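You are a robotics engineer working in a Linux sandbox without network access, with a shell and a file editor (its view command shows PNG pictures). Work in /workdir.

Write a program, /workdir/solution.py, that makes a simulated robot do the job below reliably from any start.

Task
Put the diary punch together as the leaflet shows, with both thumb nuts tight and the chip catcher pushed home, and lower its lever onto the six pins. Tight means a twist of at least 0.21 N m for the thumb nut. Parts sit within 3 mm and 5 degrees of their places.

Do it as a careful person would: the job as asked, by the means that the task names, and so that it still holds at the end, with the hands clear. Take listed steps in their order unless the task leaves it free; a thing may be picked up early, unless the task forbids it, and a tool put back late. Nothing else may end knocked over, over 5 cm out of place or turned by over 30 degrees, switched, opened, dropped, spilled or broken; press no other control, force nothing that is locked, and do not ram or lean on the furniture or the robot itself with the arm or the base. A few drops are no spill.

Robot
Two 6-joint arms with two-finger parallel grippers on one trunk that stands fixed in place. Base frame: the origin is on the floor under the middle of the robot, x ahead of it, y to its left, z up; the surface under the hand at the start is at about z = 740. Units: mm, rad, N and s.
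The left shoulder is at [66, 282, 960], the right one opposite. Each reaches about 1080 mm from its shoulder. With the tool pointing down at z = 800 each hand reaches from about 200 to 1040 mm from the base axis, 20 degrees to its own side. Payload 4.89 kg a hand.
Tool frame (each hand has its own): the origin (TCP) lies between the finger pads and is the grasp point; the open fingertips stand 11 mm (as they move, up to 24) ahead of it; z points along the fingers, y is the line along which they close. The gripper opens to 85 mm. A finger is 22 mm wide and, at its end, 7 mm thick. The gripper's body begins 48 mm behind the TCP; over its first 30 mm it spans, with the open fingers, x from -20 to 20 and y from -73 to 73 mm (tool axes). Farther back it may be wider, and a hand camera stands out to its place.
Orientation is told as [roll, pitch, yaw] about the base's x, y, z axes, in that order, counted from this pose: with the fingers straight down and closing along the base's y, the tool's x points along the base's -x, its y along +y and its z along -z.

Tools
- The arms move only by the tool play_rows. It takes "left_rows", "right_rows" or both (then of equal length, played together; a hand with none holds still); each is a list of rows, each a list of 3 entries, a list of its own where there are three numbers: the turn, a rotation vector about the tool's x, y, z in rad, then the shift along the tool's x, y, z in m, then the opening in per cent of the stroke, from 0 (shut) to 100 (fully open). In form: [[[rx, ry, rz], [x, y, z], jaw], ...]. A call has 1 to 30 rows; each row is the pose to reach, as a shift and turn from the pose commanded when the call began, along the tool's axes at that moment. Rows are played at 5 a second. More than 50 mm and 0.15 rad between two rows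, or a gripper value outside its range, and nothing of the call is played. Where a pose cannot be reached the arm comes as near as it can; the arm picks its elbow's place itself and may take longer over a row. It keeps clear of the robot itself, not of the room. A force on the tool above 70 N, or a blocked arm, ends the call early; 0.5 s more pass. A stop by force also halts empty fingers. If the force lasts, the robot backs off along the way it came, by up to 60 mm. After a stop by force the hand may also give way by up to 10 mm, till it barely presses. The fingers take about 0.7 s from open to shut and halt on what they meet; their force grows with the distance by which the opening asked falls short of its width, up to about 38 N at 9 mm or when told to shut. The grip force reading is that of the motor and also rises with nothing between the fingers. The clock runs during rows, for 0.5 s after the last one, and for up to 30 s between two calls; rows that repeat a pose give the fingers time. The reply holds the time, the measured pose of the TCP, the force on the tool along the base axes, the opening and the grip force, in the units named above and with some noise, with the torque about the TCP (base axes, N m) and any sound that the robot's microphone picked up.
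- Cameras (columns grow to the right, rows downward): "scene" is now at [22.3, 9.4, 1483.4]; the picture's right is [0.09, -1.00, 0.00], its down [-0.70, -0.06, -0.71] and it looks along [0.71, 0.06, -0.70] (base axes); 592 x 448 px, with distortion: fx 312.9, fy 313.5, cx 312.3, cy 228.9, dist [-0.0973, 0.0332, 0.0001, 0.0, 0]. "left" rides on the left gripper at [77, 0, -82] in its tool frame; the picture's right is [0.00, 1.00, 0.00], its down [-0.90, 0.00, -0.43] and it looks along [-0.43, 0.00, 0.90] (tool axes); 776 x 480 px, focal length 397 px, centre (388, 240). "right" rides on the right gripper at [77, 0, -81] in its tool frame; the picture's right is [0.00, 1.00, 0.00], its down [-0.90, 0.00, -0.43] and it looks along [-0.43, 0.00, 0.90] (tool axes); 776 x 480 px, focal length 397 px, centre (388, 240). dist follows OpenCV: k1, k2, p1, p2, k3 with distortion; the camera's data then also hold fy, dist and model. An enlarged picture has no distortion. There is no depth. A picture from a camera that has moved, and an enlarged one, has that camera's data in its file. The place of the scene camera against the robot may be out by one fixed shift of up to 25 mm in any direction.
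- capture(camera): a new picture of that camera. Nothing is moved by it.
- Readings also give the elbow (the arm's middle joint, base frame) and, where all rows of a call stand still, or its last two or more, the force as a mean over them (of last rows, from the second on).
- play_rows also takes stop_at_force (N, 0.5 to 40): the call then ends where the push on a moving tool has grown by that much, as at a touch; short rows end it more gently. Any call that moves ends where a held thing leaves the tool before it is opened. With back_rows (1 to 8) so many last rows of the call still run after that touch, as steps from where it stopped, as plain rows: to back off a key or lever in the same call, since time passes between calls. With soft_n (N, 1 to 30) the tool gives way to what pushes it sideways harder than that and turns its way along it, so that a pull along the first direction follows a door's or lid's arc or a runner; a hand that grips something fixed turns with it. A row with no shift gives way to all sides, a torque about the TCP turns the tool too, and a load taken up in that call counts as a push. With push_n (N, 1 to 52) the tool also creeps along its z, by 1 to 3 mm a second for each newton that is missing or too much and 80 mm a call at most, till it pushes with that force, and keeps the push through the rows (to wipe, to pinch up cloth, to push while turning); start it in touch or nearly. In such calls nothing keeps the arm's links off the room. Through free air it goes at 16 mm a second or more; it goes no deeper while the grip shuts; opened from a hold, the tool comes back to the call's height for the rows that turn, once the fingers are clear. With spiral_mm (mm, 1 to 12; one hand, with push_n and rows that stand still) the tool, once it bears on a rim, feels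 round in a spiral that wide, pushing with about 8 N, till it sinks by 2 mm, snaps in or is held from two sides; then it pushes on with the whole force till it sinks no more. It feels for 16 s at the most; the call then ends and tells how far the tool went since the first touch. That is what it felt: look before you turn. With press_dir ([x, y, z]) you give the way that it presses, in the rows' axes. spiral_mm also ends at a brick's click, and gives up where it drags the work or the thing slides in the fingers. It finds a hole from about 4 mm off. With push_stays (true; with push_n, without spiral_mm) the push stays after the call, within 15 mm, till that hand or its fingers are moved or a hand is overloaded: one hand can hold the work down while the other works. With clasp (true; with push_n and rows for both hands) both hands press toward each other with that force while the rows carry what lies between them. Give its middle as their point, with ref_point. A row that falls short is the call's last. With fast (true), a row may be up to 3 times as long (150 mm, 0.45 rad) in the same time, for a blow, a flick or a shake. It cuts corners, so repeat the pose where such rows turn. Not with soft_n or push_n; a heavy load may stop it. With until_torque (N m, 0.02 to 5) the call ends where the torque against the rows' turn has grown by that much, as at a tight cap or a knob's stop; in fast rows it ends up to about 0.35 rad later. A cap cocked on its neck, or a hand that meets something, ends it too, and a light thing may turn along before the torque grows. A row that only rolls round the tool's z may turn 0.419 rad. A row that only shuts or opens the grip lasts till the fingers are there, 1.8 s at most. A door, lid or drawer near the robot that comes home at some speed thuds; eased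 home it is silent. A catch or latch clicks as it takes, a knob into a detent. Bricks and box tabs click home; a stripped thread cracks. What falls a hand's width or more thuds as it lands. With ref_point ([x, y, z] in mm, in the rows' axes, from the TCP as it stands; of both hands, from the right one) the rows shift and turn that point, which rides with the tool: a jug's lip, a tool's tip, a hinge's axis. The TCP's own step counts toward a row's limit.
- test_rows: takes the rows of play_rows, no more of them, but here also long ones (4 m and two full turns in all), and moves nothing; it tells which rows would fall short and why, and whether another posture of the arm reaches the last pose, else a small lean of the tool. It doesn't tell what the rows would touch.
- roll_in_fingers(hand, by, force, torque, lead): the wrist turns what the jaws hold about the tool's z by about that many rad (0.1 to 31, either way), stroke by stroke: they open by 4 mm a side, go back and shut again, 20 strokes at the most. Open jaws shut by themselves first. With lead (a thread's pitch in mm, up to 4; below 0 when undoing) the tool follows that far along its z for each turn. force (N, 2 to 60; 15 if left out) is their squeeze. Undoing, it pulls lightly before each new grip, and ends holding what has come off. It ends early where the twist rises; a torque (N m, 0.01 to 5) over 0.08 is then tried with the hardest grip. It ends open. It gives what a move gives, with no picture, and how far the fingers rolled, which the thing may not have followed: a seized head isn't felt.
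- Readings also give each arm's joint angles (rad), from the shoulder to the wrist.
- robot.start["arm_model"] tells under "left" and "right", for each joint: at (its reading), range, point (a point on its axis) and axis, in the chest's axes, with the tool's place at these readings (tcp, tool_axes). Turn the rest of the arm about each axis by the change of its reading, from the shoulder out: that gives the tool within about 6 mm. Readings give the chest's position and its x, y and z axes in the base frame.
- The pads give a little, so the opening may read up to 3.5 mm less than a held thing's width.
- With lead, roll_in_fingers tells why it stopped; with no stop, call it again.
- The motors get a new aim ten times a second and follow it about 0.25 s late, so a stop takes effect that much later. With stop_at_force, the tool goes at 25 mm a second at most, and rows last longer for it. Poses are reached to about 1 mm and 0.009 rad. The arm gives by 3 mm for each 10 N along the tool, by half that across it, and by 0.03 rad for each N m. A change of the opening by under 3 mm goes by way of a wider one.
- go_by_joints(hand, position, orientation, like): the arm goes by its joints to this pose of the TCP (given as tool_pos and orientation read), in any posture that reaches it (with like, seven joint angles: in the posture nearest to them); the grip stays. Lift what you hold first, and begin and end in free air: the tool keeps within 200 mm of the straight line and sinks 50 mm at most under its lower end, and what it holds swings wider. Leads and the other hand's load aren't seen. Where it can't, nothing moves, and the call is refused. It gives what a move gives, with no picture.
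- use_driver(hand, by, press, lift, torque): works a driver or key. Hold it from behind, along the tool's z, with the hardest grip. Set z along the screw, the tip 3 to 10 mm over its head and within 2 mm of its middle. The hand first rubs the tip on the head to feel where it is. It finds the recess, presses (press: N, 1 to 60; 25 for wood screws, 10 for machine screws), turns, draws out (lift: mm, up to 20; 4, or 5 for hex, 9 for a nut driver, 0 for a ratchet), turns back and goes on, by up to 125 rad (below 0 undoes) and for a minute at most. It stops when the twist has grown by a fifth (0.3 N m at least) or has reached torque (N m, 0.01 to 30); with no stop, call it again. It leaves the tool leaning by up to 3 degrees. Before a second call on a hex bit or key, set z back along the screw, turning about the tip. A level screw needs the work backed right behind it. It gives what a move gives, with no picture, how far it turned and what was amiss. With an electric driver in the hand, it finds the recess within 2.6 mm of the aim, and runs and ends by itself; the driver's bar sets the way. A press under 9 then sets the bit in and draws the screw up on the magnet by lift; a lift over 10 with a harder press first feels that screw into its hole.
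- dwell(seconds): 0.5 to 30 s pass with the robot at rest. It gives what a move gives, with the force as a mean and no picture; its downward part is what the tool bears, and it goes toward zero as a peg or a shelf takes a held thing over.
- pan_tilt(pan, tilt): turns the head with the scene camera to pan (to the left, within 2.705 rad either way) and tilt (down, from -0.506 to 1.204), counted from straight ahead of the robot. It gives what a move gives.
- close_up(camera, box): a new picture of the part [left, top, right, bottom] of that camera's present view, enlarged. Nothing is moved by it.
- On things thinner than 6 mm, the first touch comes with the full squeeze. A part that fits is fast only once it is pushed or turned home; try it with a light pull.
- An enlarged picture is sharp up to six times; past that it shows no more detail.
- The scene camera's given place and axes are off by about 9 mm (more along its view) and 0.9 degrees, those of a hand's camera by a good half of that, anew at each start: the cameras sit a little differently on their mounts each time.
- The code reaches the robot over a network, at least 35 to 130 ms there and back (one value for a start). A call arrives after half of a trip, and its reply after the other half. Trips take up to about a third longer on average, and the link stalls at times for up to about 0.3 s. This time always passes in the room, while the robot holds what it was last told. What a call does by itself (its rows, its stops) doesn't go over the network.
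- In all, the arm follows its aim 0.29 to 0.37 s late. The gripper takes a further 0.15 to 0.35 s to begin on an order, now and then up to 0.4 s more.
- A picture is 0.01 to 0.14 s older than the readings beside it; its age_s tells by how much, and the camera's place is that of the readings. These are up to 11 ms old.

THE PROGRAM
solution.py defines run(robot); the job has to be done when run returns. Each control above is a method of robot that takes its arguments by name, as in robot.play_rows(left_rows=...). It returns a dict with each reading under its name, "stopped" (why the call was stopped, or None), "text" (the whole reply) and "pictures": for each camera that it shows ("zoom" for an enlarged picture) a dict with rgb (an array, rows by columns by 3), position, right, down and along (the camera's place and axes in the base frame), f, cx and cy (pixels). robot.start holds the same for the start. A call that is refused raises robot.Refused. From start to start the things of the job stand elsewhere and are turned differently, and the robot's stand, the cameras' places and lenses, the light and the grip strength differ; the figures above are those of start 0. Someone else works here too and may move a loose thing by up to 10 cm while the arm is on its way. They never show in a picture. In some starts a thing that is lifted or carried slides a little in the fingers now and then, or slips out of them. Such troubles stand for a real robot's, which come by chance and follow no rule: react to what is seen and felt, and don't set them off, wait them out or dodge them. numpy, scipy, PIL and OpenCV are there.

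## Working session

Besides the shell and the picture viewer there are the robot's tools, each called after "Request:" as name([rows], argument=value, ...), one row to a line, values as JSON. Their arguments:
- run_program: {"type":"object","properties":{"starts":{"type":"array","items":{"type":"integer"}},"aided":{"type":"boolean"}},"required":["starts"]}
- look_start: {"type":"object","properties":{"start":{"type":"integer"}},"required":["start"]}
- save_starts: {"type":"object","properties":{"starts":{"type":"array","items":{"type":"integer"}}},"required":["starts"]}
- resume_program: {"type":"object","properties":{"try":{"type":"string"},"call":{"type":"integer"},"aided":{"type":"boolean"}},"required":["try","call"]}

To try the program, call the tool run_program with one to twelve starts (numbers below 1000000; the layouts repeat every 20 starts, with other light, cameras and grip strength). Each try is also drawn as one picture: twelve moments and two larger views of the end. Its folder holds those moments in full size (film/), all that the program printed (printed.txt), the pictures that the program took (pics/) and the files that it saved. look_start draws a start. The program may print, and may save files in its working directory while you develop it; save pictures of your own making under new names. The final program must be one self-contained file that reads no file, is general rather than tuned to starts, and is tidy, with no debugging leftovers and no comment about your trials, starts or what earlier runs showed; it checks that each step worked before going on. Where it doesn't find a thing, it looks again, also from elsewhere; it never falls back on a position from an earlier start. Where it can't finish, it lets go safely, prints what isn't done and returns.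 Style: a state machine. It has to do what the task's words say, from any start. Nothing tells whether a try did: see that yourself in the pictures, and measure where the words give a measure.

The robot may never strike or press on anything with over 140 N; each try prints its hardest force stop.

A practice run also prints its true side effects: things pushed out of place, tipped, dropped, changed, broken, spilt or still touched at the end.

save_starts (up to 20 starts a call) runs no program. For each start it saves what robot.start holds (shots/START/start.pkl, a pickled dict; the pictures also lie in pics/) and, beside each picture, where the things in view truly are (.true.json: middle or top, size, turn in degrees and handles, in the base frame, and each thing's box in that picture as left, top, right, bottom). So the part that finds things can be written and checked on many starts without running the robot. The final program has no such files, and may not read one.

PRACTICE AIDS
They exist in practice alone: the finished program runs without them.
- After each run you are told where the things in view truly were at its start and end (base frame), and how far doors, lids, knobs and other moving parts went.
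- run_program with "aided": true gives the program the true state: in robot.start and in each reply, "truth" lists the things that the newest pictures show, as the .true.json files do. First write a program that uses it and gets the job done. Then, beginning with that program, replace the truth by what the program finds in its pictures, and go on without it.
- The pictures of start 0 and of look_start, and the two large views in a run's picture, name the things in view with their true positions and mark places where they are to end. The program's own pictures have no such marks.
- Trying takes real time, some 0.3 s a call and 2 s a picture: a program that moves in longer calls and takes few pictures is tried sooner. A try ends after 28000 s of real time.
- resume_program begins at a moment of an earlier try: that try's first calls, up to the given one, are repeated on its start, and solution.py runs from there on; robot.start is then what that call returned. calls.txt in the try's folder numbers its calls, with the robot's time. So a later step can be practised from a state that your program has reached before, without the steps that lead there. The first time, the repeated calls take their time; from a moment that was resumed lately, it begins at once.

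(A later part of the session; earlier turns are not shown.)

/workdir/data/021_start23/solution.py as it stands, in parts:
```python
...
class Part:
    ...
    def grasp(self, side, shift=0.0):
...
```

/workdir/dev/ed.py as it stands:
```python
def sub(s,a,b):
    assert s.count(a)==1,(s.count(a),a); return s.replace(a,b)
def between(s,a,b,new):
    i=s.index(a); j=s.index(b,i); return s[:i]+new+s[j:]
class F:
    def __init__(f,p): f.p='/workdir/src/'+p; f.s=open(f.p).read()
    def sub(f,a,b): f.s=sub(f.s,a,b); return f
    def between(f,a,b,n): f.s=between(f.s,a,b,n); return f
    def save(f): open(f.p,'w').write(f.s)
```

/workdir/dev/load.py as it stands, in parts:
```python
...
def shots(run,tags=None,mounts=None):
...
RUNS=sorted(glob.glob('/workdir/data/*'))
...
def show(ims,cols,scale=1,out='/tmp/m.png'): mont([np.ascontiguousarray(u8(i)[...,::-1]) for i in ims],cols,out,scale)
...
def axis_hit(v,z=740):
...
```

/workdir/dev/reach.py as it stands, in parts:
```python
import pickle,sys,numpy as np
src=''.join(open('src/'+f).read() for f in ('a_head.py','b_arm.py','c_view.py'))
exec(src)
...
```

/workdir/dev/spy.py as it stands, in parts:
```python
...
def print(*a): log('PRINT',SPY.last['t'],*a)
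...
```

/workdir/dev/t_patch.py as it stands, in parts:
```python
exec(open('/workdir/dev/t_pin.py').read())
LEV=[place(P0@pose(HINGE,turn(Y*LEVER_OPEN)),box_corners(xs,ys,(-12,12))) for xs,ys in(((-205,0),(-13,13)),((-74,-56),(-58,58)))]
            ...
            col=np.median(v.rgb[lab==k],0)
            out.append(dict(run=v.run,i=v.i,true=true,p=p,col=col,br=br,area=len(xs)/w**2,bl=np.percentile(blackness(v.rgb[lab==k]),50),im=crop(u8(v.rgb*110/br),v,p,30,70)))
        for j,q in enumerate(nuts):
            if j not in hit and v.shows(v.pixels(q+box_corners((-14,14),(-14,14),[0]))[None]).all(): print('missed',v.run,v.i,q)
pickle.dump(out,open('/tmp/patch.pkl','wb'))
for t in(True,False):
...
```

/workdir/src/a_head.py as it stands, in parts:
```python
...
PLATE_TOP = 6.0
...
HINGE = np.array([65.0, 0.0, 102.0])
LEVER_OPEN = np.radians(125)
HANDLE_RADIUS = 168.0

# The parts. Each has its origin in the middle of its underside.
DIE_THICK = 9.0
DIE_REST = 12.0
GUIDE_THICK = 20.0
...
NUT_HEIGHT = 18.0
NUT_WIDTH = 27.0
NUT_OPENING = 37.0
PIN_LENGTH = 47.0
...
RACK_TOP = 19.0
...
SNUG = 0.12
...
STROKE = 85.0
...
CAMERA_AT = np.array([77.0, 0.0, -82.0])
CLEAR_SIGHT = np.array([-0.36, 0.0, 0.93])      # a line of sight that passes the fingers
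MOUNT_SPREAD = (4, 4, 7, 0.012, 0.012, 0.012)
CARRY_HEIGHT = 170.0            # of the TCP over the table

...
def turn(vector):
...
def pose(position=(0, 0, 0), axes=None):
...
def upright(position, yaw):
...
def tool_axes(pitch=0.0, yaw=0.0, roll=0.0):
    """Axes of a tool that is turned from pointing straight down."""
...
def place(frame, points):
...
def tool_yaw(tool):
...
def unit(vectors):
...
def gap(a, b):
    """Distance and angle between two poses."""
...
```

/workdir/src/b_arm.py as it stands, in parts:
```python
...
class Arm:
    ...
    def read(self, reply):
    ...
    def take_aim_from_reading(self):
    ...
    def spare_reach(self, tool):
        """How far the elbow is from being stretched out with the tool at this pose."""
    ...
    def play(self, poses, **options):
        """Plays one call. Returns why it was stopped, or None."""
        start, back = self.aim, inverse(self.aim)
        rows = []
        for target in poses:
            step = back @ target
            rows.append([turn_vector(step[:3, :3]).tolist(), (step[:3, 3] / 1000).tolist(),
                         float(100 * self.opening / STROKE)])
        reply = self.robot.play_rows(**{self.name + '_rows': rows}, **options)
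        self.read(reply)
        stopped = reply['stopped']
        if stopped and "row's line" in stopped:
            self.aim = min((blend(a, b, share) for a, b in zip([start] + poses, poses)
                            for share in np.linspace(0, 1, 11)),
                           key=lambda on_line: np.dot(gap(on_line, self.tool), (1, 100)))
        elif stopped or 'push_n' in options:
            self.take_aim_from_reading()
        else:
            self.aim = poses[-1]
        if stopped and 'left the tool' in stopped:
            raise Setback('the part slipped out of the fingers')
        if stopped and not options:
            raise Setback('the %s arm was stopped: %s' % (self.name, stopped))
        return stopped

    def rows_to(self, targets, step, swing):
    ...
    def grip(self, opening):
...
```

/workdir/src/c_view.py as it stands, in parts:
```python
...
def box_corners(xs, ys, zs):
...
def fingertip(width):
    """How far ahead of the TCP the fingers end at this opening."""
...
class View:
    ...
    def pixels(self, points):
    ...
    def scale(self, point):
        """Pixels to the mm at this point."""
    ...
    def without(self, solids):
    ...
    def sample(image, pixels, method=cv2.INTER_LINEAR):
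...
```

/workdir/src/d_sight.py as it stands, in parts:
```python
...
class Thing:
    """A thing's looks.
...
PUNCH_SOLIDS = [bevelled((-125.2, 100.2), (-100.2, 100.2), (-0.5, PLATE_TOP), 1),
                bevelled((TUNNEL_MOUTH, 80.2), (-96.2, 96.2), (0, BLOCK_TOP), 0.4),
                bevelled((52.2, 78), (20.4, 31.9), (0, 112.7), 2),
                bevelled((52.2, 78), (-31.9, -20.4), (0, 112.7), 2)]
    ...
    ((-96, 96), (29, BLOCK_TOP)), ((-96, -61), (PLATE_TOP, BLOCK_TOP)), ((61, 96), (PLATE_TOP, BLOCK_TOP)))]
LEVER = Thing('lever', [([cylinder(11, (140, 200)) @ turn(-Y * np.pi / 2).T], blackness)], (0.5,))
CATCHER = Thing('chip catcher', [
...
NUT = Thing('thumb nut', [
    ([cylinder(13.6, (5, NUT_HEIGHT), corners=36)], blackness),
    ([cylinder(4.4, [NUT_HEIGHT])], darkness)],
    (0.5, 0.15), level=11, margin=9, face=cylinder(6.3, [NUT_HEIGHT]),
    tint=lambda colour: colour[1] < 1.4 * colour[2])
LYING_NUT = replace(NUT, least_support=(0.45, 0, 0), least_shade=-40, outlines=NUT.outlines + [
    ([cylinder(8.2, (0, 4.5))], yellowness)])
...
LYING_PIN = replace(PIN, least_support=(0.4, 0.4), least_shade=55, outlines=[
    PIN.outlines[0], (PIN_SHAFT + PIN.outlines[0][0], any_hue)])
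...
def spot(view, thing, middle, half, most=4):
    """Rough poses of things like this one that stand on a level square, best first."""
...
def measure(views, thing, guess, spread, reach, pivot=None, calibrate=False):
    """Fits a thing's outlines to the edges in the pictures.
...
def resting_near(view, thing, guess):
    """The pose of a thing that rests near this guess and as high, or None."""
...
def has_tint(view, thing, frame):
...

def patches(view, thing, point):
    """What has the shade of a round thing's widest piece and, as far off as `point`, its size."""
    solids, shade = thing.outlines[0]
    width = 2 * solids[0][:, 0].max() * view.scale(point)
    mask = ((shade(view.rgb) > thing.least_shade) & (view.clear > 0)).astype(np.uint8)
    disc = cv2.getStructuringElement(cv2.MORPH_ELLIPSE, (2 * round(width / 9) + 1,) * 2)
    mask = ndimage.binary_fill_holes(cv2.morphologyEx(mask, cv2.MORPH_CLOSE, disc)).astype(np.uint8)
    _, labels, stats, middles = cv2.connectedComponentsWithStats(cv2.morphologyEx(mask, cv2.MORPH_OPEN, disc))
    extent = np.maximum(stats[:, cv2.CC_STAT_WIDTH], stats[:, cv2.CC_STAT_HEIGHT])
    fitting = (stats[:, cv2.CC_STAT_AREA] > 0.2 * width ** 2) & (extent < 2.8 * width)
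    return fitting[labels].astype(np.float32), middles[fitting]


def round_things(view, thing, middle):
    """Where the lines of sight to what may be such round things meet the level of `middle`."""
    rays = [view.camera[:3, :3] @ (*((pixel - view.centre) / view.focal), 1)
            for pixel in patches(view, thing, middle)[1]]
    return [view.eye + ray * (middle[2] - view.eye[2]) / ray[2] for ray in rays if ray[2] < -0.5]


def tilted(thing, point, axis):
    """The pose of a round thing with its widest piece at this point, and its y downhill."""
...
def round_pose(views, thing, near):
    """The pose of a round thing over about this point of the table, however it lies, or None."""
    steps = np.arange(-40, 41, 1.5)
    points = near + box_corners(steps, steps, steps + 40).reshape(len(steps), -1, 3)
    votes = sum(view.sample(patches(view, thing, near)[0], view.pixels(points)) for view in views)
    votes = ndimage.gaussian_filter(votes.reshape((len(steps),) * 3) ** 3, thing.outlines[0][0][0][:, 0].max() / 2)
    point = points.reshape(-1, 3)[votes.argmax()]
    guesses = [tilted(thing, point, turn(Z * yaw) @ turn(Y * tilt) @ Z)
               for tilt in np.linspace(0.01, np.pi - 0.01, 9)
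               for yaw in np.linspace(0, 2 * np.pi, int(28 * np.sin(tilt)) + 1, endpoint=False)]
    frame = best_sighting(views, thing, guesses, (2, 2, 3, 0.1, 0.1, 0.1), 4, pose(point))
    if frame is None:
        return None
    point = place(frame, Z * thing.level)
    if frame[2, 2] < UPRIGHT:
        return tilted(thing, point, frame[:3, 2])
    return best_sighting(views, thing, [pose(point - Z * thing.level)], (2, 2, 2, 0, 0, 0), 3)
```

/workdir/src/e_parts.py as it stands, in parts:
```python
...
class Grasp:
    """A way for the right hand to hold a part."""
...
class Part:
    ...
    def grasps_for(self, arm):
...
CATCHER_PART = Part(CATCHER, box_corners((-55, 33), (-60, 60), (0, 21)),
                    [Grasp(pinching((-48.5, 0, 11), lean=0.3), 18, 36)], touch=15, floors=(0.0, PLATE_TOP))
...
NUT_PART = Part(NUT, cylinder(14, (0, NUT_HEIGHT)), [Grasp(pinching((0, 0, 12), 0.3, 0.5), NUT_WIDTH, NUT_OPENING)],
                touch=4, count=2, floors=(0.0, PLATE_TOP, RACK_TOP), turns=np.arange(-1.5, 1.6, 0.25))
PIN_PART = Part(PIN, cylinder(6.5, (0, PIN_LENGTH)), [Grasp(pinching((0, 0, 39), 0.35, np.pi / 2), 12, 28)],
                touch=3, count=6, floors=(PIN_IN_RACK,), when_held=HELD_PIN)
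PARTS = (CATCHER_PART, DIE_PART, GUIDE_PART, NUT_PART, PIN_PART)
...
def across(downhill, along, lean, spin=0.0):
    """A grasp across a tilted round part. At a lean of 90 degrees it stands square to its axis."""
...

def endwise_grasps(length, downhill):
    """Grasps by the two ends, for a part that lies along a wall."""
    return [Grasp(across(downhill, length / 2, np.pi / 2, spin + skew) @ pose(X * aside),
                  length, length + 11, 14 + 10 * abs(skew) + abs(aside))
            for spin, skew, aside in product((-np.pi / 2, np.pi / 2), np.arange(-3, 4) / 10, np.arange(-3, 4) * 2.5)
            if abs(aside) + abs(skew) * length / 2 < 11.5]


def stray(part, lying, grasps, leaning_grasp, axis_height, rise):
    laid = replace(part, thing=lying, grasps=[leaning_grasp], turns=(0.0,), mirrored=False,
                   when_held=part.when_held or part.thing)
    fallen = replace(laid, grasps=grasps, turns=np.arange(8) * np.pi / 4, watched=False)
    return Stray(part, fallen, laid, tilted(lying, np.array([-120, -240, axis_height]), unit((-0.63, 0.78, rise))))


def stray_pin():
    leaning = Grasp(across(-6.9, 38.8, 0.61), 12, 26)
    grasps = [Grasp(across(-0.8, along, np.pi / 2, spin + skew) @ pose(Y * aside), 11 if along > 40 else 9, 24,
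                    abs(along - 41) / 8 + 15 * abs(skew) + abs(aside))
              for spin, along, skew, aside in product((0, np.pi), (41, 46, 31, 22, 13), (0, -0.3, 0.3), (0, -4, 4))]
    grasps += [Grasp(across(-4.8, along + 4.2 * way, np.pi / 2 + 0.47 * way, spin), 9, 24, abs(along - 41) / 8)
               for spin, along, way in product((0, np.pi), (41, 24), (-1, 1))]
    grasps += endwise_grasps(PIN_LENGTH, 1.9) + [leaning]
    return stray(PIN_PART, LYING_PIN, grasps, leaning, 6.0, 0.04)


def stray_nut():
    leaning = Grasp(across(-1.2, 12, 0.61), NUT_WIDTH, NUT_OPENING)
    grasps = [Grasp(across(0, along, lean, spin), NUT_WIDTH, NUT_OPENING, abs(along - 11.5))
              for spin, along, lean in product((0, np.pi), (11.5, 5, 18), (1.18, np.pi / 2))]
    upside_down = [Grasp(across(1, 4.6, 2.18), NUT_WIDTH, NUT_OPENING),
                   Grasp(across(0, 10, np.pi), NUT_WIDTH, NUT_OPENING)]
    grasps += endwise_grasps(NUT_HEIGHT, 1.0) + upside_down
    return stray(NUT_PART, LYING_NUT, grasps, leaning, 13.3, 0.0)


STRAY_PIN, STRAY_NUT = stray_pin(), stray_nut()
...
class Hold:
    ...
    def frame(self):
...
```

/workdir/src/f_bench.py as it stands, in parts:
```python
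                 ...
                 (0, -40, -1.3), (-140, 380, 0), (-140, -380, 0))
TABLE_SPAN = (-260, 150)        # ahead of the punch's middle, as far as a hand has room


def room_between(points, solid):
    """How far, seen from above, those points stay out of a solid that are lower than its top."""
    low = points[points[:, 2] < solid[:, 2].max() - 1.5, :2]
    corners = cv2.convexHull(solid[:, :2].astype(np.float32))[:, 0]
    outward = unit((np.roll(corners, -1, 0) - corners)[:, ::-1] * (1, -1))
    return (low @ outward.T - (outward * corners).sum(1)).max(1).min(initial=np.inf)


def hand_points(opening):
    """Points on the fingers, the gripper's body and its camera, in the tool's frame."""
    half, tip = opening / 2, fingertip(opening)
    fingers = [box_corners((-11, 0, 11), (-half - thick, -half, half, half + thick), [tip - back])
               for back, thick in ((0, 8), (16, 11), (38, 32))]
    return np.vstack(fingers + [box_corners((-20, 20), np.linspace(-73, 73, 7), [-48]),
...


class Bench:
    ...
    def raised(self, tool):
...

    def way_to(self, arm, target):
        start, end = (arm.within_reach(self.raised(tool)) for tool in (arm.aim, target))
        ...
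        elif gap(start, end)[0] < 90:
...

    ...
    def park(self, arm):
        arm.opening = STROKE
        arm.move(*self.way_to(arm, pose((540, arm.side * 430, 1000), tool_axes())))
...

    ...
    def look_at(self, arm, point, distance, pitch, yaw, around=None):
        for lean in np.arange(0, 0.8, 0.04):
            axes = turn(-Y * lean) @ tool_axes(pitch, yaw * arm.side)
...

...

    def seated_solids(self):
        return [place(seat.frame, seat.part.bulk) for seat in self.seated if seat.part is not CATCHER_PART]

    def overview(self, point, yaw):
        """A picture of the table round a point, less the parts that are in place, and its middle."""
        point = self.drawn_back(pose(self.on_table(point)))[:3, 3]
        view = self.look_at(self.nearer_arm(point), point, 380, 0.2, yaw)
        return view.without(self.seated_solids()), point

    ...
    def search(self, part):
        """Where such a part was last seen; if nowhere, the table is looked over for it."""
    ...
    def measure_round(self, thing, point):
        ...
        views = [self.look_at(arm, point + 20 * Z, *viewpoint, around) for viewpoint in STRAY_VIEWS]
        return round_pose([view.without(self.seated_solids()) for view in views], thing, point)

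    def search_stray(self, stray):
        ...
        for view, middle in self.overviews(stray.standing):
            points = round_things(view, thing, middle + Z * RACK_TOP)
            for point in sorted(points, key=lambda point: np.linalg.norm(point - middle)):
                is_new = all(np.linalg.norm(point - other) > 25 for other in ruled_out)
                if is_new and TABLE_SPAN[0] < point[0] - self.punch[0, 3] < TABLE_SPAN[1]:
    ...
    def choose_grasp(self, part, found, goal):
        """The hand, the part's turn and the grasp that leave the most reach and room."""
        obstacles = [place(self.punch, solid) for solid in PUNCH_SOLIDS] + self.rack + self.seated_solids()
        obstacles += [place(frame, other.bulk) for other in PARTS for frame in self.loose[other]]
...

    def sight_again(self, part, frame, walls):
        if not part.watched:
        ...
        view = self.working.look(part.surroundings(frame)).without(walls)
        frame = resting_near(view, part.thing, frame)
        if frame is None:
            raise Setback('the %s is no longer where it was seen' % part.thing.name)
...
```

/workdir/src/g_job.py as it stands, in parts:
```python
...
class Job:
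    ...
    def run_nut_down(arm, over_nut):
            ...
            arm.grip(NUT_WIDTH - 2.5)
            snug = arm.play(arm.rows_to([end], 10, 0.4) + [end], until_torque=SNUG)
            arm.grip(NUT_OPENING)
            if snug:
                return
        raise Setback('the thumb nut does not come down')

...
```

View /tmp/m.png

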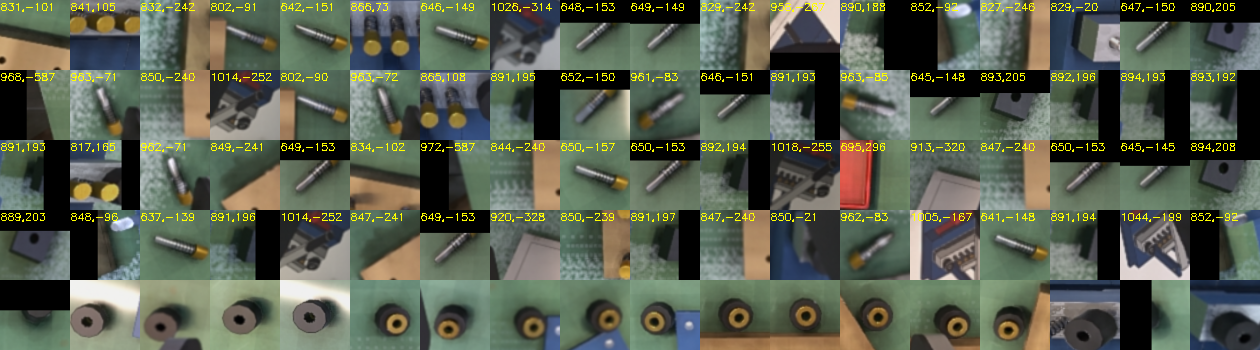

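```bash
cd /workdir && sed -i "s/area=len(xs)\/w\*\*2,/area=len(xs)\/w**2,sc=np.clip(blackness(v.rgb[lab==k])+40,0,20).sum()\/w**2\/20,core=cv2.distanceTransform((lab==k).astype(np.uint8),cv2.DIST_L2,3).max()\/w,/" dev/t_patch.py && python3 dev/t_patch.py | grep missed | grep -v "815\.\|814\.\]" ; cat > /tmp/t.py <<'EOF'
exec(open('/workdir/dev/t_pin.py').read())
out=pickle.load(open('/tmp/patch.pkl','rb'))
for o in out: o['sat']=np.ptp(o['col'])/(o['col'].mean()+15); o['rel']=o['col'].mean()/o['br']
T=[o for o in out if o['true'] and np.hypot(o['p'][0]-815,abs(o['p'][1]-50)-78)>45]; Fs=[o for o in out if not o['true']]
for n in('sc','core'):
    print(n,'true',np.percentile([o[n] for o in T],[0,1,2,5,10,25,50]),'false',np.percentile([o[n] for o in Fs],[25,50,75,90,95,99]))
for a,b in((.15,.2),(.2,.25),(.25,.3),(.2,.3),(.15,.3),(.3,0)):
    keep=lambda o:o['sc']>a and o['core']>b
    print(a,b,sum(map(keep,T)),len(T),sum(map(keep,Fs)))
keep=lambda o:o['sc']>.2 and o['core']>.3
K=[o for o in Fs if keep(o)]
rng=np.random.default_rng(0); idx=rng.permutation(len(K))[:54]
ims=[]
for j in idx:
    im=K[j]['im'].copy(); cv2.putText(im,'%d,%d'%tuple(K[j]['p'][:2]),(0,10),0,0.35,(255,255,0)); ims.append(im)
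show(ims+[o['im'] for o in T if not keep(o)][:18],18)
EOF
python3 /tmp/t.py
```

```text
missed 024_start7 16 [ 646. -290.  753.]
missed 024_start7 16 [ 635. -256.  753.]
missed 024_start8 15 [ 652. -292.    9.]
missed 024_start8 16 [ 652. -292.    9.]
missed 024_start8 17 [ 652. -292.    9.]
missed 024_start8 18 [ 652. -292.    9.]
missed 024_start8 19 [ 652. -292.    9.]
missed 025_start6 25 [ 660. -162.  749.]
sc true [0.15 0.22 0.24 0.32 0.4  0.73 0.87] false [0.08 0.16 0.27 0.55 0.86 1.89]
core true [0.17 0.19 0.2  0.27 0.36 0.5  0.52] false [0.2  0.27 0.42 0.49 0.59 0.97]
0.15 0.2 281 287 538
0.2 0.25 274 287 353
0.25 0.3 264 287 254
0.2 0.3 264 287 298
0.15 0.3 265 287 385
0.3 0 274 287 238
```

```bash
cd /workdir && cat > dev/t_round.py <<'EOF'
exec(open('/workdir/dev/t_pin.py').read())
from multiprocessing import Pool
if len(sys.argv)>1: exec(open(sys.argv[1]).read())
def vote_point(views,thing,near):
    got=[]
    global best_sighting
    keep=best_sighting
    def spy(v,t,g,s,r,p=None): got.append(p[:3,3]); return None
    best_sighting=spy
    try: round_pose(views,thing,near)
    finally: best_sighting=keep
    return got[0] if got else None
def one(run):
    out=[]
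    log=open(run+'/log.txt').read()
    import re
    nears=[np.array(m.split(),float) for m in re.findall(r'measure_round \[([^]]*)\]',log)]
    vs=shots(run,['STRAY_PIN measure_','STRAY_NUT measure_'])
    seq=[]; 
    tags=[l for l in log.split('\n') if l.startswith(' pic') and 'measure_round' in l or ' measure_round [' in l]
    byi={v.i:v for v in vs}; cur=[]
    for l in tags:
        if l.startswith(' pic'): cur.append(int(l.split()[1]))
        else:
            near=np.array(re.search(r'measure_round \[([^]]*)\]',l)[1].split(),float); near[2]=740
            if all(i in byi for i in cur[-3:]) and len(cur)>=3: seq.append(([byi[i] for i in cur[-3:]],near))
            cur=[]
    seen=[]
    for tri,near in seq:
        nut='NUT' in tri[0].tag; thing=LYING_NUT if nut else LYING_PIN
        ts=[t for v in tri for t in v.truth if t['name']==('thumb nut' if nut else 'punch pin') and t['centre'][2]<805 and np.linalg.norm(np.array(t['centre'])[:2]-near[:2])<35]
        if not ts: continue
        t=min(ts,key=lambda t:np.linalg.norm(np.array(t['centre'])[:2]-near[:2])); c=np.array(t['centre'])
        if sum(np.linalg.norm(c-s)<3 for s in seen)>=2: continue
        seen.append(c)
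        t0=time.time(); p=vote_point(tri,thing,near); F=round_pose(tri,thing,near)
        if F is None: out.append((os.path.basename(run),tri[0].i,thing.name,c,t['tilt'],None,None,p-c,time.time()-t0)); continue
        out.append((os.path.basename(run),tri[0].i,thing.name,c,t['tilt'],place(F,Z*(9 if nut else 23.5))-c,np.degrees(np.arccos(np.clip(F[2,2],-1,1))),p-place(F,Z*thing.level),time.time()-t0))
    return out
if __name__=='__main__':
    runs=[r for r in RUNS if os.path.basename(r)[:3]>='023' and os.path.exists(r+'/meta.pkl')]
    if os.environ.get('ONLY'): runs=[r for r in runs if os.environ['ONLY'] in r]
    R=sum(Pool(2).map(one,runs,1),[])
    for n in('thumb nut','pin'):
        S=[r for r in R if r[2]==n]; G=[r for r in S if r[5] is not None and np.linalg.norm(r[5])<2.8 and min(abs(r[6]-r[4]),abs(180-r[6]-r[4]) if n=='pin' else 99)<9]
        if not S: continue
        print(n,len(G),'of',len(S),'err sd',np.std([r[5] for r in G],0),'vote err pct',np.percentile([np.linalg.norm(r[7]) for r in G],[50,90,100]),'t %.1f'%np.mean([r[8] for r in S]))
        for r in S:
            if not any(r is g for g in G): print('  ',*r[:8])
EOF
time OMP_NUM_THREADS=1 python3 dev/t_round.py
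```

```text
thumb nut 20 of 22 err sd [0.32 0.29 0.45] vote err pct [10.83 11.88 12.14] t 17.7
   027_start32 34 thumb nut [ 767. -214.  749.] 0 None None [ 5.   1.2 -9. ]
   027_start32 38 thumb nut [ 768. -215.  749.] 0 None None [ 5.5  0.6 -9. ]
pin 31 of 33 err sd [0.33 0.41 0.8 ] vote err pct [1.02 1.85 3.76] t 13.0
   026_start15 60 pin [ 874. -139.  765.] 88 [-13.88 -18.23  17.03] 0.0 [-0.22 -0.37  0.47]
   026_start9 62 pin [ 859. -159.  782.] 0 [ 67.92  41.71 -35.75] 88.84617824801857 [ 2.22 -1.51  2.39]
real	7m3.276s
user	12m47.101s
sys	0m8.657s
```

```bash
cd /workdir && cat > /tmp/e.py <<'EOF'
exec(open('dev/ed.py').read())
F('d_sight.py').between('def patches(','def round_things(','''def patches(view, thing, point):
    """What has the shade of a round thing's widest piece and, as far off as `point`, its size.

    Gives how well each pixel suits, and the middles of the patches, the likeliest first.
    """
    solids, shade = thing.outlines[0]
    width = 2 * solids[0][:, 0].max() * view.scale(point)
    weights = np.clip((shade(view.rgb) - thing.least_shade) / 20, 0, 1) * view.clear
    disc = cv2.getStructuringElement(cv2.MORPH_ELLIPSE, (2 * round(width / 9) + 1,) * 2)
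    mask = ndimage.binary_fill_holes(cv2.morphologyEx(np.uint8(weights > 0), cv2.MORPH_CLOSE, disc))
    mask = cv2.morphologyEx(np.uint8(mask), cv2.MORPH_OPEN, disc)
    _, labels, stats, middles = cv2.connectedComponentsWithStats(mask)
    extent = np.maximum(stats[:, cv2.CC_STAT_WIDTH], stats[:, cv2.CC_STAT_HEIGHT])
    mass = np.bincount(labels.ravel(), weights.ravel()) * (extent < 2.8 * width) / width ** 2
    likeliest = [label for label in np.argsort(-np.minimum(mass, 1)) if mass[label] > 0.15]
    return np.float32(np.isin(labels, likeliest) * (0.5 + 0.5 * weights)), middles[likeliest]


''').between('''    steps = np.arange(-40, 41, 1.5)
''','''    guesses = [tilted(''','''    steps, heights = np.arange(-40, 41, 1.5), np.arange(-20, 81, 1.5)
    points = near + box_corners(steps, steps, heights).reshape(len(steps), -1, 3)
    votes = sum(view.sample(patches(view, thing, near)[0], view.pixels(points)) for view in views)
    radius = thing.outlines[0][0][0][:, 0].max()
    votes = ndimage.gaussian_filter(votes.reshape(len(steps), len(steps), -1) ** 3, radius / 2, mode='constant')
    point = points.reshape(-1, 3)[votes.argmax()]
''').sub('''    (0.5, 0.15), level=11, margin=9''','''    (0.35, 0.2), level=11, margin=9''').save()
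EOF
python3 /tmp/e.py; time OMP_NUM_THREADS=1 python3 dev/t_round.py
```

```text
thumb nut 22 of 22 err sd [0.31 0.31 0.41] vote err pct [2.45 4.81 5.69] t 20.9
pin 33 of 33 err sd [0.33 0.43 0.8 ] vote err pct [1.19 1.91 3.27] t 16.0
real	8m28.806s
user	15m17.115s
sys	0m10.239s
```

```bash
cd /workdir && cat > /tmp/t.py <<'EOF'
exec(open('/workdir/dev/t_pin.py').read())
from multiprocessing import Pool
def one(r):
    out=[]
    if not os.path.exists(r+'/meta.pkl'): return out
    for v in shots(r,['FIND_PUNCH overview','FIND_PUNCH survey']):
        mid=axis_hit(v); mid=np.array([780,280 if v.cam=='left' else -180,740.])
        nuts=[np.array(t['centre']) for t in v.truth if t['name']=='thumb nut']
        for fl in NUT_PART.floors:
            for g in spot(v,NUT,mid+Z*fl,260,5):
                s=measure([v],NUT,g,(4,4,0.3,0,0,0.08),5,pose(g[:3,3]))
                true=any(np.linalg.norm((n-s.frame[:3,3])[:2])<9 for n in nuts)
                out.append((true,fl,np.round(s.support,2).tolist(),bool(has_tint(v,NUT,s.frame)),v.run,s.frame[:3,3].round().tolist()))
    return out
R=sum(Pool(2).map(one,RUNS),[])
print('true',sorted([r[2] for r in R if r[0] and r[1]==0],key=lambda s:s[1])[:8])
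B=[r for r in R if not r[0] and r[3] and r[2][0]>=0.3 and r[2][1]>=0.15]
print(len(B),len(R))
for r in sorted(B,key=lambda r:-sum(r[2]))[:25]: print(r[1:])
EOF
time OMP_NUM_THREADS=1 python3 /tmp/t.py
```

```text
true [[0.78, 0.12], [0.88, 0.38], [0.84, 0.38], [0.82, 0.44], [0.89, 0.44], [0.94, 0.44], [0.89, 0.5], [0.96, 0.5]]
78 1170
(19.0, [0.79, 0.75], True, '027_start37', [642.0, -35.0, 759.0])
(19.0, [0.3, 0.94], True, '022_start5', [883.0, 214.0, 759.0])
(19.0, [0.58, 0.56], True, '024_start9', [638.0, -15.0, 759.0])
(19.0, [0.58, 0.5], True, '025_start9', [639.0, -15.0, 759.0])
(19.0, [0.56, 0.5], True, '022_start5', [648.0, -34.0, 759.0])
(19.0, [0.62, 0.44], True, '027_start41', [658.0, -51.0, 759.0])
(19.0, [0.53, 0.5], True, '026_start9', [638.0, -14.0, 759.0])
(19.0, [0.34, 0.62], True, '027_start37', [1009.0, -307.0, 759.0])
(0.0, [0.33, 0.62], True, '025_start0', [923.0, 34.0, 740.0])
(6.0, [0.38, 0.56], True, '027_start39', [924.0, 65.0, 746.0])
(19.0, [0.33, 0.56], True, '023_start2', [883.0, 214.0, 759.0])
(19.0, [0.33, 0.56], True, '025_start6', [883.0, 214.0, 759.0])
(19.0, [0.33, 0.56], True, '026_start0', [883.0, 214.0, 759.0])
(19.0, [0.39, 0.5], True, '020_start17', [643.0, -35.0, 759.0])
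(0.0, [0.32, 0.56], True, '022_start2', [923.0, 35.0, 740.0])
(19.0, [0.3, 0.56], True, '025_start0', [883.0, 213.0, 759.0])
(6.0, [0.33, 0.5], True, '022_start2', [919.0, 32.0, 746.0])
(19.0, [0.33, 0.5], True, '027_start38', [883.0, 214.0, 759.0])
(19.0, [0.32, 0.5], True, '022_start1', [1027.0, -115.0, 759.0])
(19.0, [0.3, 0.5], True, '022_start0', [883.0, 214.0, 759.0])
(19.0, [0.36, 0.44], True, '025_start9', [883.0, 215.0, 759.0])
(19.0, [0.3, 0.5], True, '026_start9', [884.0, 215.0, 759.0])
(19.0, [0.41, 0.38], True, '027_start39', [917.0, 73.0, 759.0])
(19.0, [0.3, 0.44], True, '022_start2', [884.0, 214.0, 759.0])
(19.0, [0.33, 0.38], True, '026_start6', [883.0, 214.0, 759.0])
real	0m53.709s
user	1m24.740s
sys	0m8.752s
```

```bash
cd /workdir && cat > /tmp/e.py <<'EOF'
exec(open('dev/ed.py').read())
F('a_head.py').sub('''HANDLE_RADIUS = 168.0
''','''HANDLE_RADIUS = 168.0
LEVER_FOOT = 35.0               # the open lever leans back from here,
LEAFLET_FOOT = 110.0            # and the leaflet from here or farther off
LEANING_BACK = 1 / 3
''').save()
F('b_arm.py').sub('''        if stopped and 'left the tool' in stopped:
''','''        if stopped and 'left the tool' in stopped and 'until_torque' not in options:
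''').save()
F('d_sight.py').sub('(0.35, 0.2), level=11','(0.5, 0.15), level=11').sub('''LEVER = Thing(''','''OPEN_LEVER = [place(pose(HINGE, turn(Y * LEVER_OPEN)), box_corners(xs, ys, (-12, 12)))
              for xs, ys in (((-205, 0), (-13, 13)), ((-74, -56), (-58, 58)))]
LEVER = Thing(''').save()
F('e_parts.py').sub("count=2, floors=(0.0, PLATE_TOP, RACK_TOP), turns","count=2, turns").between('def endwise_grasps(','def stray(','''def endwise_grasps(length, downhill):
    """Grasps by the two ends, for a part that lies along a wall."""
    return [Grasp(across(downhill, length / 2, np.pi / 2, spin + skew) @ pose(X * aside),
                  length, length + 11, 14 + 10 * abs(skew) + abs(aside))
            for spin, skew, aside in product((-np.pi / 2, np.pi / 2), np.arange(-3, 4) / 10, np.arange(-3, 4) * 2.5)
            if abs(aside) + abs(skew) * length / 2 < 11.5]


def also_leaning(grasps):
    """These grasps, and the same with the fingers tipped onto one corner or the other."""
    def tipped(grasp, way):
        tip = fingertip(grasp.width) * Z
        onto_corner = pose(tip + 3 * way * X, turn(-0.5 * way * Y)) @ pose(-tip - 11 * way * X)
        return replace(grasp, tool=grasp.tool @ onto_corner)

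    return grasps + [tipped(grasp, way) for grasp in grasps for way in (-1, 1)]


''').between('''    grasps += [Grasp(across(-4.8''','''    return stray(PIN_PART''','''    grasps = also_leaning(grasps + endwise_grasps(PIN_LENGTH, 1.9)) + [leaning]
''').between('''    grasps = [Grasp(across(0, along, lean, spin), NUT''','''    upside_down''','''    grasps = [Grasp(across(1, along, np.pi / 2, spin), NUT_WIDTH, NUT_OPENING, abs(along - 11.5))
              for spin, along in product((0, np.pi), (11.5, 5, 18))]
''').sub('''    grasps += endwise_grasps(NUT_HEIGHT, 1.0) + upside_down
''','''    grasps = also_leaning(grasps + endwise_grasps(NUT_HEIGHT, 1.0)) + upside_down
''').save()
EOF
python3 /tmp/e.py; cat > /tmp/t.py <<'EOF'
exec(open('/workdir/dev/load.py').read())
print(len(STRAY_PIN.fallen.grasps),len(STRAY_NUT.fallen.grasps))
laid=STRAY_PIN.laid_at
G=STRAY_PIN.fallen.grasps
for g in (G[0],G[len(G)//3],G[len(G)//3+1],Grasp(across(-4.8,41+4.2,np.pi/2+0.47,0),9,24)):
    T=g.tool; tip=fingertip(g.width)
    print(place(T,[(x,0,tip) for x in(-11,11)]).round(1).tolist(),T[:3,2].round(2))
G=STRAY_NUT.fallen.grasps
for g in (G[0],G[len(G)//3],G[len(G)//3+1],Grasp(across(0,11.5,1.18,0),27,24)):
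    T=g.tool; tip=fingertip(g.width)
    print(place(T,[(x,0,tip) for x in(-11,11)]).round(1).tolist(),T[:3,2].round(2))
EOF
python3 /tmp/t.py
```

```text
493 314
[[0.0, 4.7, 52.0], [0.0, 4.7, 30.0]] [ 0.  1. -0.]
[[0.0, 4.7, 44.0], [-0.0, -5.8, 24.7]] [ 0.    0.88 -0.48]
[[-0.0, -5.8, 57.3], [0.0, 4.7, 38.0]] [0.   0.88 0.48]
[[-0.0, -4.9, 57.5], [0.0, 5.1, 37.9]] [0.   0.89 0.45]
[[0.0, 5.9, 22.5], [0.0, 5.9, 0.5]] [ 0.  1. -0.]
[[0.0, 5.9, 14.5], [-0.0, -4.7, -4.8]] [ 0.    0.88 -0.48]
[[-0.0, -4.7, 27.8], [0.0, 5.9, 8.5]] [0.   0.88 0.48]
[[-0.0, 8.7, 19.8], [0.0, 0.3, -0.5]] [ 0.    0.92 -0.38]
```

```bash
cd /workdir && cat > /tmp/e.py <<'EOF'
exec(open('dev/ed.py').read())
F('f_bench.py').sub('''TABLE_SPAN = (-260, 150)        # ahead of the punch's middle, as far as a hand has room
''','''TABLE_SPAN = (-260, 240)        # ahead of the punch's middle, as far as a hand reaches
''').between('def room_between(','def hand_points(','''class Obstacle:
    """A convex solid, as a hand that comes from above meets it."""

    def __init__(self, solid):
        corners = cv2.convexHull(solid[:, :2].astype(np.float32))[:, 0]
        self.outward = unit((np.roll(corners, -1, 0) - corners)[:, ::-1] * (1, -1))
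        self.offsets = (self.outward * corners).sum(1)
        self.top = solid[:, 2].max() - 1.5

    def room(self, points):
        """How far those points stay out of it that are lower than its top."""
        low = points[points[:, 2] < self.top, :2]
        return (low @ self.outward.T - self.offsets).max(1).min(initial=np.inf)


''').sub('''    def way_to(self''','''    def beyond(self, points, foot):
        """How far these points reach through a wall that leans back from a line across the table."""
        ahead, _, height = (points - self.punch[:3, 3]).T
        return np.max(ahead - foot - LEANING_BACK * height)

    def way_to(self''').between('''        for lean in np.arange(0, 0.8, 0.04):''','''                arm.opening = STROKE''','''        """A picture of a point; from farther back where the reach is short or the lever in the way."""
        for lean in np.arange(0, 0.9, 0.04):
            axes = turn(-Y * lean) @ tool_axes(pitch, yaw * arm.side)
            tool = pose(point - axes @ (CAMERA_AT + distance * (1 + lean) * CLEAR_SIGHT), axes)
            reach = min(arm.spare_reach(tool), arm.spare_reach(self.raised(tool)))
            if reach > 20 and self.beyond(tool[:3, 3], LEVER_FOOT) < -HAND_RADIUS:
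''').sub('''    def seated_solids(self):
        return [place(seat.frame, seat.part.bulk) for seat in self.seated if seat.part is not CATCHER_PART]
''','''    def on_the_punch(self):
        """Solids round the open lever and the parts that are in place on top."""
        return ([place(self.punch, solid) for solid in OPEN_LEVER]
                + [place(seat.frame, seat.part.bulk) for seat in self.seated if seat.part is not CATCHER_PART])
''').sub('''less the parts that are in place, and its middle''','''less what is on the punch, and its middle''').sub(
'return view.without(self.seated_solids()), point','return view.without(self.on_the_punch()), point').sub(
'view.without(self.seated_solids()) for view','view.without(self.on_the_punch()) for view').sub('''            points = round_things(view, thing, middle + Z * RACK_TOP)
            for point in sorted(points, key=lambda point: np.linalg.norm(point - middle)):
''','''            for point in round_things(view, thing, middle + Z * RACK_TOP):
''').between('''        obstacles = [place(self.punch, solid) for solid in PUNCH_SOLIDS]''','''    def sight_again''','''        table = box_corners((-900, 900), (-900, 900), [0])
        solids = [place(self.punch, solid) for solid in PUNCH_SOLIDS + [table]] + self.on_the_punch() + self.rack
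        solids += [place(frame, other.bulk) for other in PARTS for frame in self.loose[other]]
        obstacles = [Obstacle(solid) for solid in solids]
        leaflet = LEAFLET_FOOT + max(0, self.beyond(place(found, part.bulk), LEAFLET_FOOT))

        def merit(arm, frame, grasp):
            pick, put = frame @ grasp.tool, goal @ grasp.tool
            lean = max(np.arccos(np.clip(-tool[2, 2], -1, 1)) for tool in (pick, put))
            if lean > 1.2:
                return -1000 * lean
            reach = min(arm.spare_reach(self.raised(tool)) for tool in (pick, put))
            wrung = max(abs(tool_yaw(tool)) for tool in (pick, put))
            hand = place(pick, hand_points(grasp.opening))
            room = min(obstacle.room(hand) for obstacle in obstacles)
            bumps = sum(np.dot(gap(pick, bump), (0.15, 2)) < 1 for bump in self.bumps)
            own_side = arm.side * (found[1, 3] - self.punch[1, 3]) > 0
            return (3 * min(reach, 20) - 100 * max(wrung - 2.5, 0) + 30 * own_side - 4 * gap(pick, put)[1]
                    + 10 * np.clip(room - 1.5, -8, 0) + np.clip(room, 0, 10) - 40 * bumps
                    - 2 * max(self.beyond(hand, leaflet), 0) - 30 * lean - grasp.cost)

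        return max(((arm, found @ upright((0, 0, 0), yaw), grasp) for arm in self.arms
                    for yaw in part.turns for grasp in part.grasps_for(arm)), key=lambda option: merit(*option))

''').sub('''        frame = resting_near(view, part.thing, frame)
''','''        known = replace(part.thing, least_support=0.75 * np.array(part.thing.least_support))
        frame = resting_near(view, known, frame)
''').save()
F('a_head.py').sub('''CARRY_HEIGHT =''','''HAND_RADIUS = 80.0              # the room that it needs to turn in
CARRY_HEIGHT =''').save()
F('g_job.py').sub('''            snug = arm.play(arm.rows_to([end], 10, 0.4) + [end], until_torque=SNUG)
            arm.grip(NUT_OPENING)
            if snug:
                return
''','''            stopped = arm.play(arm.rows_to([end], 10, 0.4) + [end], until_torque=SNUG)
            arm.grip(NUT_OPENING)
            if stopped:
                arm.take_aim_from_reading()
                if 'torque' in stopped:
                    return
''').save()
EOF
python3 /tmp/e.py; grep -n "seated_solids\|room_between" src/*.py dev/*.py; cat dev/x_drop.py; ls shots | head -3; ls start0
```

```text
def experiment(job):
    b=job.bench; job.state=job.find_punch(); job.state=State.STRAY_PIN
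    rng=np.random.default_rng(int(abs(b.arms[0].mount[0,3])*1000))
    for k in range(4):
        try:
            b.loose[PIN_PART]=[b.loose[PIN_PART][i] for i in rng.permutation(len(b.loose[PIN_PART]))]
            f=b.loose[PIN_PART].pop(0)
            b.take(PIN_PART,f,job.pins[k]); a=b.hold.arm
            a.move(shifted(a.aim,40*Z),step=15)
            a.move(shifted(a.aim,np.array([rng.uniform(-20,0),rng.uniform(0,40),rng.uniform(0,80)])))
            b.hold=None; a.grip(30); a.dwell(2)
        except Setback as e: log('setback',e); b.free_the_hand()
    b.last_seen[PIN_PART]=f
    pins=[]
    for n,(v,m) in enumerate(b.overviews(PIN_PART)):
        for t in SPY.truth:
            if t['name']=='punch pin' and all(np.linalg.norm(np.subtract(t['centre'],p['centre']))>3 for p in pins): pins.append(t)
        if n>=4: break
    for t in pins:
        log('PIN',t)
        if t['tilt']>10:
            try: b.measure_pin(np.array(t['centre'])+rng.normal(0,8,3))
            except Setback as e: log('setback',e)
def run(robot):
    global SPY
    SPY=Spy(robot)
    try:
        SPY.job=Job(SPY); experiment(SPY.job)
    except Exception: log('CRASH',traceback.format_exc()); builtins.print('CRASH')
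    finally: pickle.dump(META,open('meta.pkl','wb'))
0
1
10
pics
```

```bash
cd /workdir && python3 - <<'EOF'
import json,glob,pickle
for f in sorted(glob.glob('shots/*/pics/*scene.true.json')+glob.glob('shots/*/*scene.true.json'))[:20]:
    d=json.load(open(f)); T=d if isinstance(d,list) else d.get('things',d)
    for t in T:
        if 'leaf' in t['name']: print(f.split('/')[1],{k:v for k,v in t.items() if k not in('name','box')})
seen=set()
for f in sorted(glob.glob('data/*/meta.pkl')):
    for m in pickle.load(open(f,'rb')):
        for t in m['truth']:
            if 'leaf' in t['name'] and f not in seen: seen.add(f); print(f[5:17],{k:v for k,v in t.items() if k not in('name','box')})
EOF
```

```text
015_start2/m {'centre': [1055.0, -240.0, 873.0], 'size': [420.0, 193.0, 265.0], 'yaw': -86.0, 'tilt': 0, 'foot_top_z': [740.0, 1005.0]}
015_start3/m {'centre': [1034.0, -356.0, 873.0], 'size': [420.0, 193.0, 265.0], 'yaw': -88.0, 'tilt': 0, 'foot_top_z': [740.0, 1005.0]}
015_start4/m {'centre': [1019.0, -298.0, 873.0], 'size': [420.0, 193.0, 265.0], 'yaw': -91.0, 'tilt': 0, 'foot_top_z': [740.0, 1005.0]}
015_start5/m {'centre': [1083.0, -153.0, 873.0], 'size': [420.0, 193.0, 265.0], 'yaw': -91.0, 'tilt': 0, 'foot_top_z': [740.0, 1005.0]}
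018_start10/ {'centre': [1044.0, -338.0, 873.0], 'size': [420.0, 193.0, 265.0], 'yaw': -89.0, 'tilt': 0, 'foot_top_z': [740.0, 1005.0]}
018_start11/ {'centre': [1096.0, -299.0, 873.0], 'size': [420.0, 193.0, 265.0], 'yaw': -94.0, 'tilt': 0, 'foot_top_z': [740.0, 1005.0]}
018_start12/ {'centre': [1139.0, -317.0, 873.0], 'size': [420.0, 193.0, 265.0], 'yaw': -80.0, 'tilt': 0, 'foot_top_z': [740.0, 1005.0]}
018_start13/ {'centre': [1060.0, -328.0, 873.0], 'size': [420.0, 193.0, 265.0], 'yaw': -103.0, 'tilt': 0, 'foot_top_z': [740.0, 1005.0]}
018_start14/ {'centre': [1139.0, -252.0, 873.0], 'size': [420.0, 193.0, 265.0], 'yaw': -86.0, 'tilt': 0, 'foot_top_z': [740.0, 1005.0]}
018_start15/ {'centre': [1144.0, -311.0, 873.0], 'size': [420.0, 193.0, 265.0], 'yaw': -94.0, 'tilt': 0, 'foot_top_z': [740.0, 1005.0]}
018_start6/m {'centre': [1104.0, -188.0, 873.0], 'size': [420.0, 193.0, 265.0], 'yaw': -104.0, 'tilt': 0, 'foot_top_z': [740.0, 1005.0]}
018_start7/m {'centre': [1078.0, -279.0, 873.0], 'size': [420.0, 193.0, 265.0], 'yaw': -84.0, 'tilt': 0, 'foot_top_z': [740.0, 1005.0]}
018_start8/m {'centre': [1161.0, -196.0, 873.0], 'size': [420.0, 193.0, 265.0], 'yaw': -90.0, 'tilt': 0, 'foot_top_z': [740.0, 1005.0]}
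018_start9/m {'centre': [1089.0, -233.0, 873.0], 'size': [420.0, 193.0, 265.0], 'yaw': -72.0, 'tilt': 0, 'foot_top_z': [740.0, 1005.0]}
020_start16/ {'centre': [1179.0, -195.0, 873.0], 'size': [420.0, 193.0, 265.0], 'yaw': -87.0, 'tilt': 0, 'foot_top_z': [740.0, 1005.0]}
020_start17/ {'centre': [1057.0, -269.0, 873.0], 'size': [420.0, 193.0, 265.0], 'yaw': -78.0, 'tilt': 0, 'foot_top_z': [740.0, 1005.0]}
021_start23/ {'centre': [1034.0, -356.0, 873.0], 'size': [420.0, 193.0, 265.0], 'yaw': -88.0, 'tilt': 0, 'foot_top_z': [740.0, 1005.0]}
021_start26/ {'centre': [1104.0, -188.0, 873.0], 'size': [420.0, 193.0, 265.0], 'yaw': -104.0, 'tilt': 0, 'foot_top_z': [740.0, 1005.0]}
022_start0/m {'centre': [1046.0, -256.0, 873.0], 'size': [420.0, 193.0, 265.0], 'yaw': -97.0, 'tilt': 0, 'foot_top_z': [740.0, 1005.0]}
022_start1/m {'centre': [1065.0, -158.0, 873.0], 'size': [420.0, 193.0, 265.0], 'yaw': -106.0, 'tilt': 0, 'foot_top_z': [740.0, 1005.0]}
022_start2/m {'centre': [1055.0, -240.0, 873.0], 'size': [420.0, 193.0, 265.0], 'yaw': -86.0, 'tilt': 0, 'foot_top_z': [740.0, 1005.0]}
022_start3/m {'centre': [1034.0, -356.0, 873.0], 'size': [420.0, 193.0, 265.0], 'yaw': -88.0, 'tilt': 0, 'foot_top_z': [740.0, 1005.0]}
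022_start4/m {'centre': [1019.0, -298.0, 873.0], 'size': [420.0, 193.0, 265.0], 'yaw': -91.0, 'tilt': 0, 'foot_top_z': [740.0, 1005.0]}
022_start5/m {'centre': [1083.0, -153.0, 873.0], 'size': [420.0, 193.0, 265.0], 'yaw': -91.0, 'tilt': 0, 'foot_top_z': [740.0, 1005.0]}
023_start0/m {'centre': [1046.0, -256.0, 873.0], 'size': [420.0, 193.0, 265.0], 'yaw': -97.0, 'tilt': 0, 'foot_top_z': [740.0, 1005.0]}
023_start1/m {'centre': [1065.0, -158.0, 873.0], 'size': [420.0, 193.0, 265.0], 'yaw': -106.0, 'tilt': 0, 'foot_top_z': [740.0, 1005.0]}
023_start2/m {'centre': [1055.0, -240.0, 873.0], 'size': [420.0, 193.0, 265.0], 'yaw': -86.0, 'tilt': 0, 'foot_top_z': [740.0, 1005.0]}
024_start10/ {'centre': [1044.0, -338.0, 873.0], 'size': [420.0, 193.0, 265.0], 'yaw': -89.0, 'tilt': 0, 'foot_top_z': [740.0, 1005.0]}
024_start6/m {'centre': [1104.0, -188.0, 873.0], 'size': [420.0, 193.0, 265.0], 'yaw': -104.0, 'tilt': 0, 'foot_top_z': [740.0, 1005.0]}
024_start7/m {'centre': [1078.0, -279.0, 873.0], 'size': [420.0, 193.0, 265.0], 'yaw': -84.0, 'tilt': 0, 'foot_top_z': [740.0, 1005.0]}
024_start8/m {'centre': [1161.0, -196.0, 873.0], 'size': [420.0, 193.0, 265.0], 'yaw': -90.0, 'tilt': 0, 'foot_top_z': [740.0, 1005.0]}
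024_start9/m {'centre': [1089.0, -233.0, 873.0], 'size': [420.0, 193.0, 265.0], 'yaw': -72.0, 'tilt': 0, 'foot_top_z': [740.0, 1005.0]}
025_start0/m {'centre': [1046.0, -256.0, 873.0], 'size': [420.0, 193.0, 265.0], 'yaw': -97.0, 'tilt': 0, 'foot_top_z': [740.0, 1005.0]}
025_start1/m {'centre': [1065.0, -158.0, 873.0], 'size': [420.0, 193.0, 265.0], 'yaw': -106.0, 'tilt': 0, 'foot_top_z': [740.0, 1005.0]}
025_start6/m {'centre': [1104.0, -188.0, 873.0], 'size': [420.0, 193.0, 265.0], 'yaw': -104.0, 'tilt': 0, 'foot_top_z': [740.0, 1005.0]}
025_start9/m {'centre': [1089.0, -233.0, 873.0], 'size': [420.0, 193.0, 265.0], 'yaw': -72.0, 'tilt': 0, 'foot_top_z': [740.0, 1005.0]}
026_start0/m {'centre': [1046.0, -256.0, 873.0], 'size': [420.0, 193.0, 265.0], 'yaw': -97.0, 'tilt': 0, 'foot_top_z': [740.0, 1005.0]}
026_start12/ {'centre': [1139.0, -317.0, 873.0], 'size': [420.0, 193.0, 265.0], 'yaw': -80.0, 'tilt': 0, 'foot_top_z': [740.0, 1005.0]}
026_start15/ {'centre': [1144.0, -311.0, 873.0], 'size': [420.0, 193.0, 265.0], 'yaw': -94.0, 'tilt': 0, 'foot_top_z': [740.0, 1005.0]}
026_start6/m {'centre': [1104.0, -188.0, 873.0], 'size': [420.0, 193.0, 265.0], 'yaw': -104.0, 'tilt': 0, 'foot_top_z': [740.0, 1005.0]}
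026_start9/m {'centre': [1089.0, -233.0, 873.0], 'size': [420.0, 193.0, 265.0], 'yaw': -72.0, 'tilt': 0, 'foot_top_z': [740.0, 1005.0]}
027_start32/ {'centre': [1139.0, -317.0, 873.0], 'size': [420.0, 193.0, 265.0], 'yaw': -80.0, 'tilt': 0, 'foot_top_z': [740.0, 1005.0]}
027_start33/ {'centre': [1060.0, -328.0, 873.0], 'size': [420.0, 193.0, 265.0], 'yaw': -103.0, 'tilt': 0, 'foot_top_z': [740.0, 1005.0]}
027_start34/ {'centre': [1139.0, -252.0, 873.0], 'size': [420.0, 193.0, 265.0], 'yaw': -86.0, 'tilt': 0, 'foot_top_z': [740.0, 1005.0]}
027_start35/ {'centre': [1144.0, -311.0, 873.0], 'size': [420.0, 193.0, 265.0], 'yaw': -94.0, 'tilt': 0, 'foot_top_z': [740.0, 1005.0]}
027_start36/ {'centre': [1179.0, -195.0, 873.0], 'size': [420.0, 193.0, 265.0], 'yaw': -87.0, 'tilt': 0, 'foot_top_z': [740.0, 1005.0]}
027_start37/ {'centre': [1057.0, -269.0, 873.0], 'size': [420.0, 193.0, 265.0], 'yaw': -78.0, 'tilt': 0, 'foot_top_z': [740.0, 1005.0]}
027_start38/ {'centre': [1177.0, -259.0, 873.0], 'size': [420.0, 193.0, 265.0], 'yaw': -91.0, 'tilt': 0, 'foot_top_z': [740.0, 1005.0]}
027_start39/ {'centre': [1137.0, -194.0, 873.0], 'size': [420.0, 193.0, 265.0], 'yaw': -76.0, 'tilt': 0, 'foot_top_z': [740.0, 1005.0]}
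027_start40/ {'centre': [1046.0, -256.0, 873.0], 'size': [420.0, 193.0, 265.0], 'yaw': -97.0, 'tilt': 0, 'foot_top_z': [740.0, 1005.0]}
027_start41/ {'centre': [1065.0, -158.0, 873.0], 'size': [420.0, 193.0, 265.0], 'yaw': -106.0, 'tilt': 0, 'foot_top_z': [740.0, 1005.0]}
027_start42/ {'centre': [1055.0, -240.0, 873.0], 'size': [420.0, 193.0, 265.0], 'yaw': -86.0, 'tilt': 0, 'foot_top_z': [740.0, 1005.0]}
027_start43/ {'centre': [1034.0, -356.0, 873.0], 'size': [420.0, 193.0, 265.0], 'yaw': -88.0, 'tilt': 0, 'foot_top_z': [740.0, 1005.0]}
```

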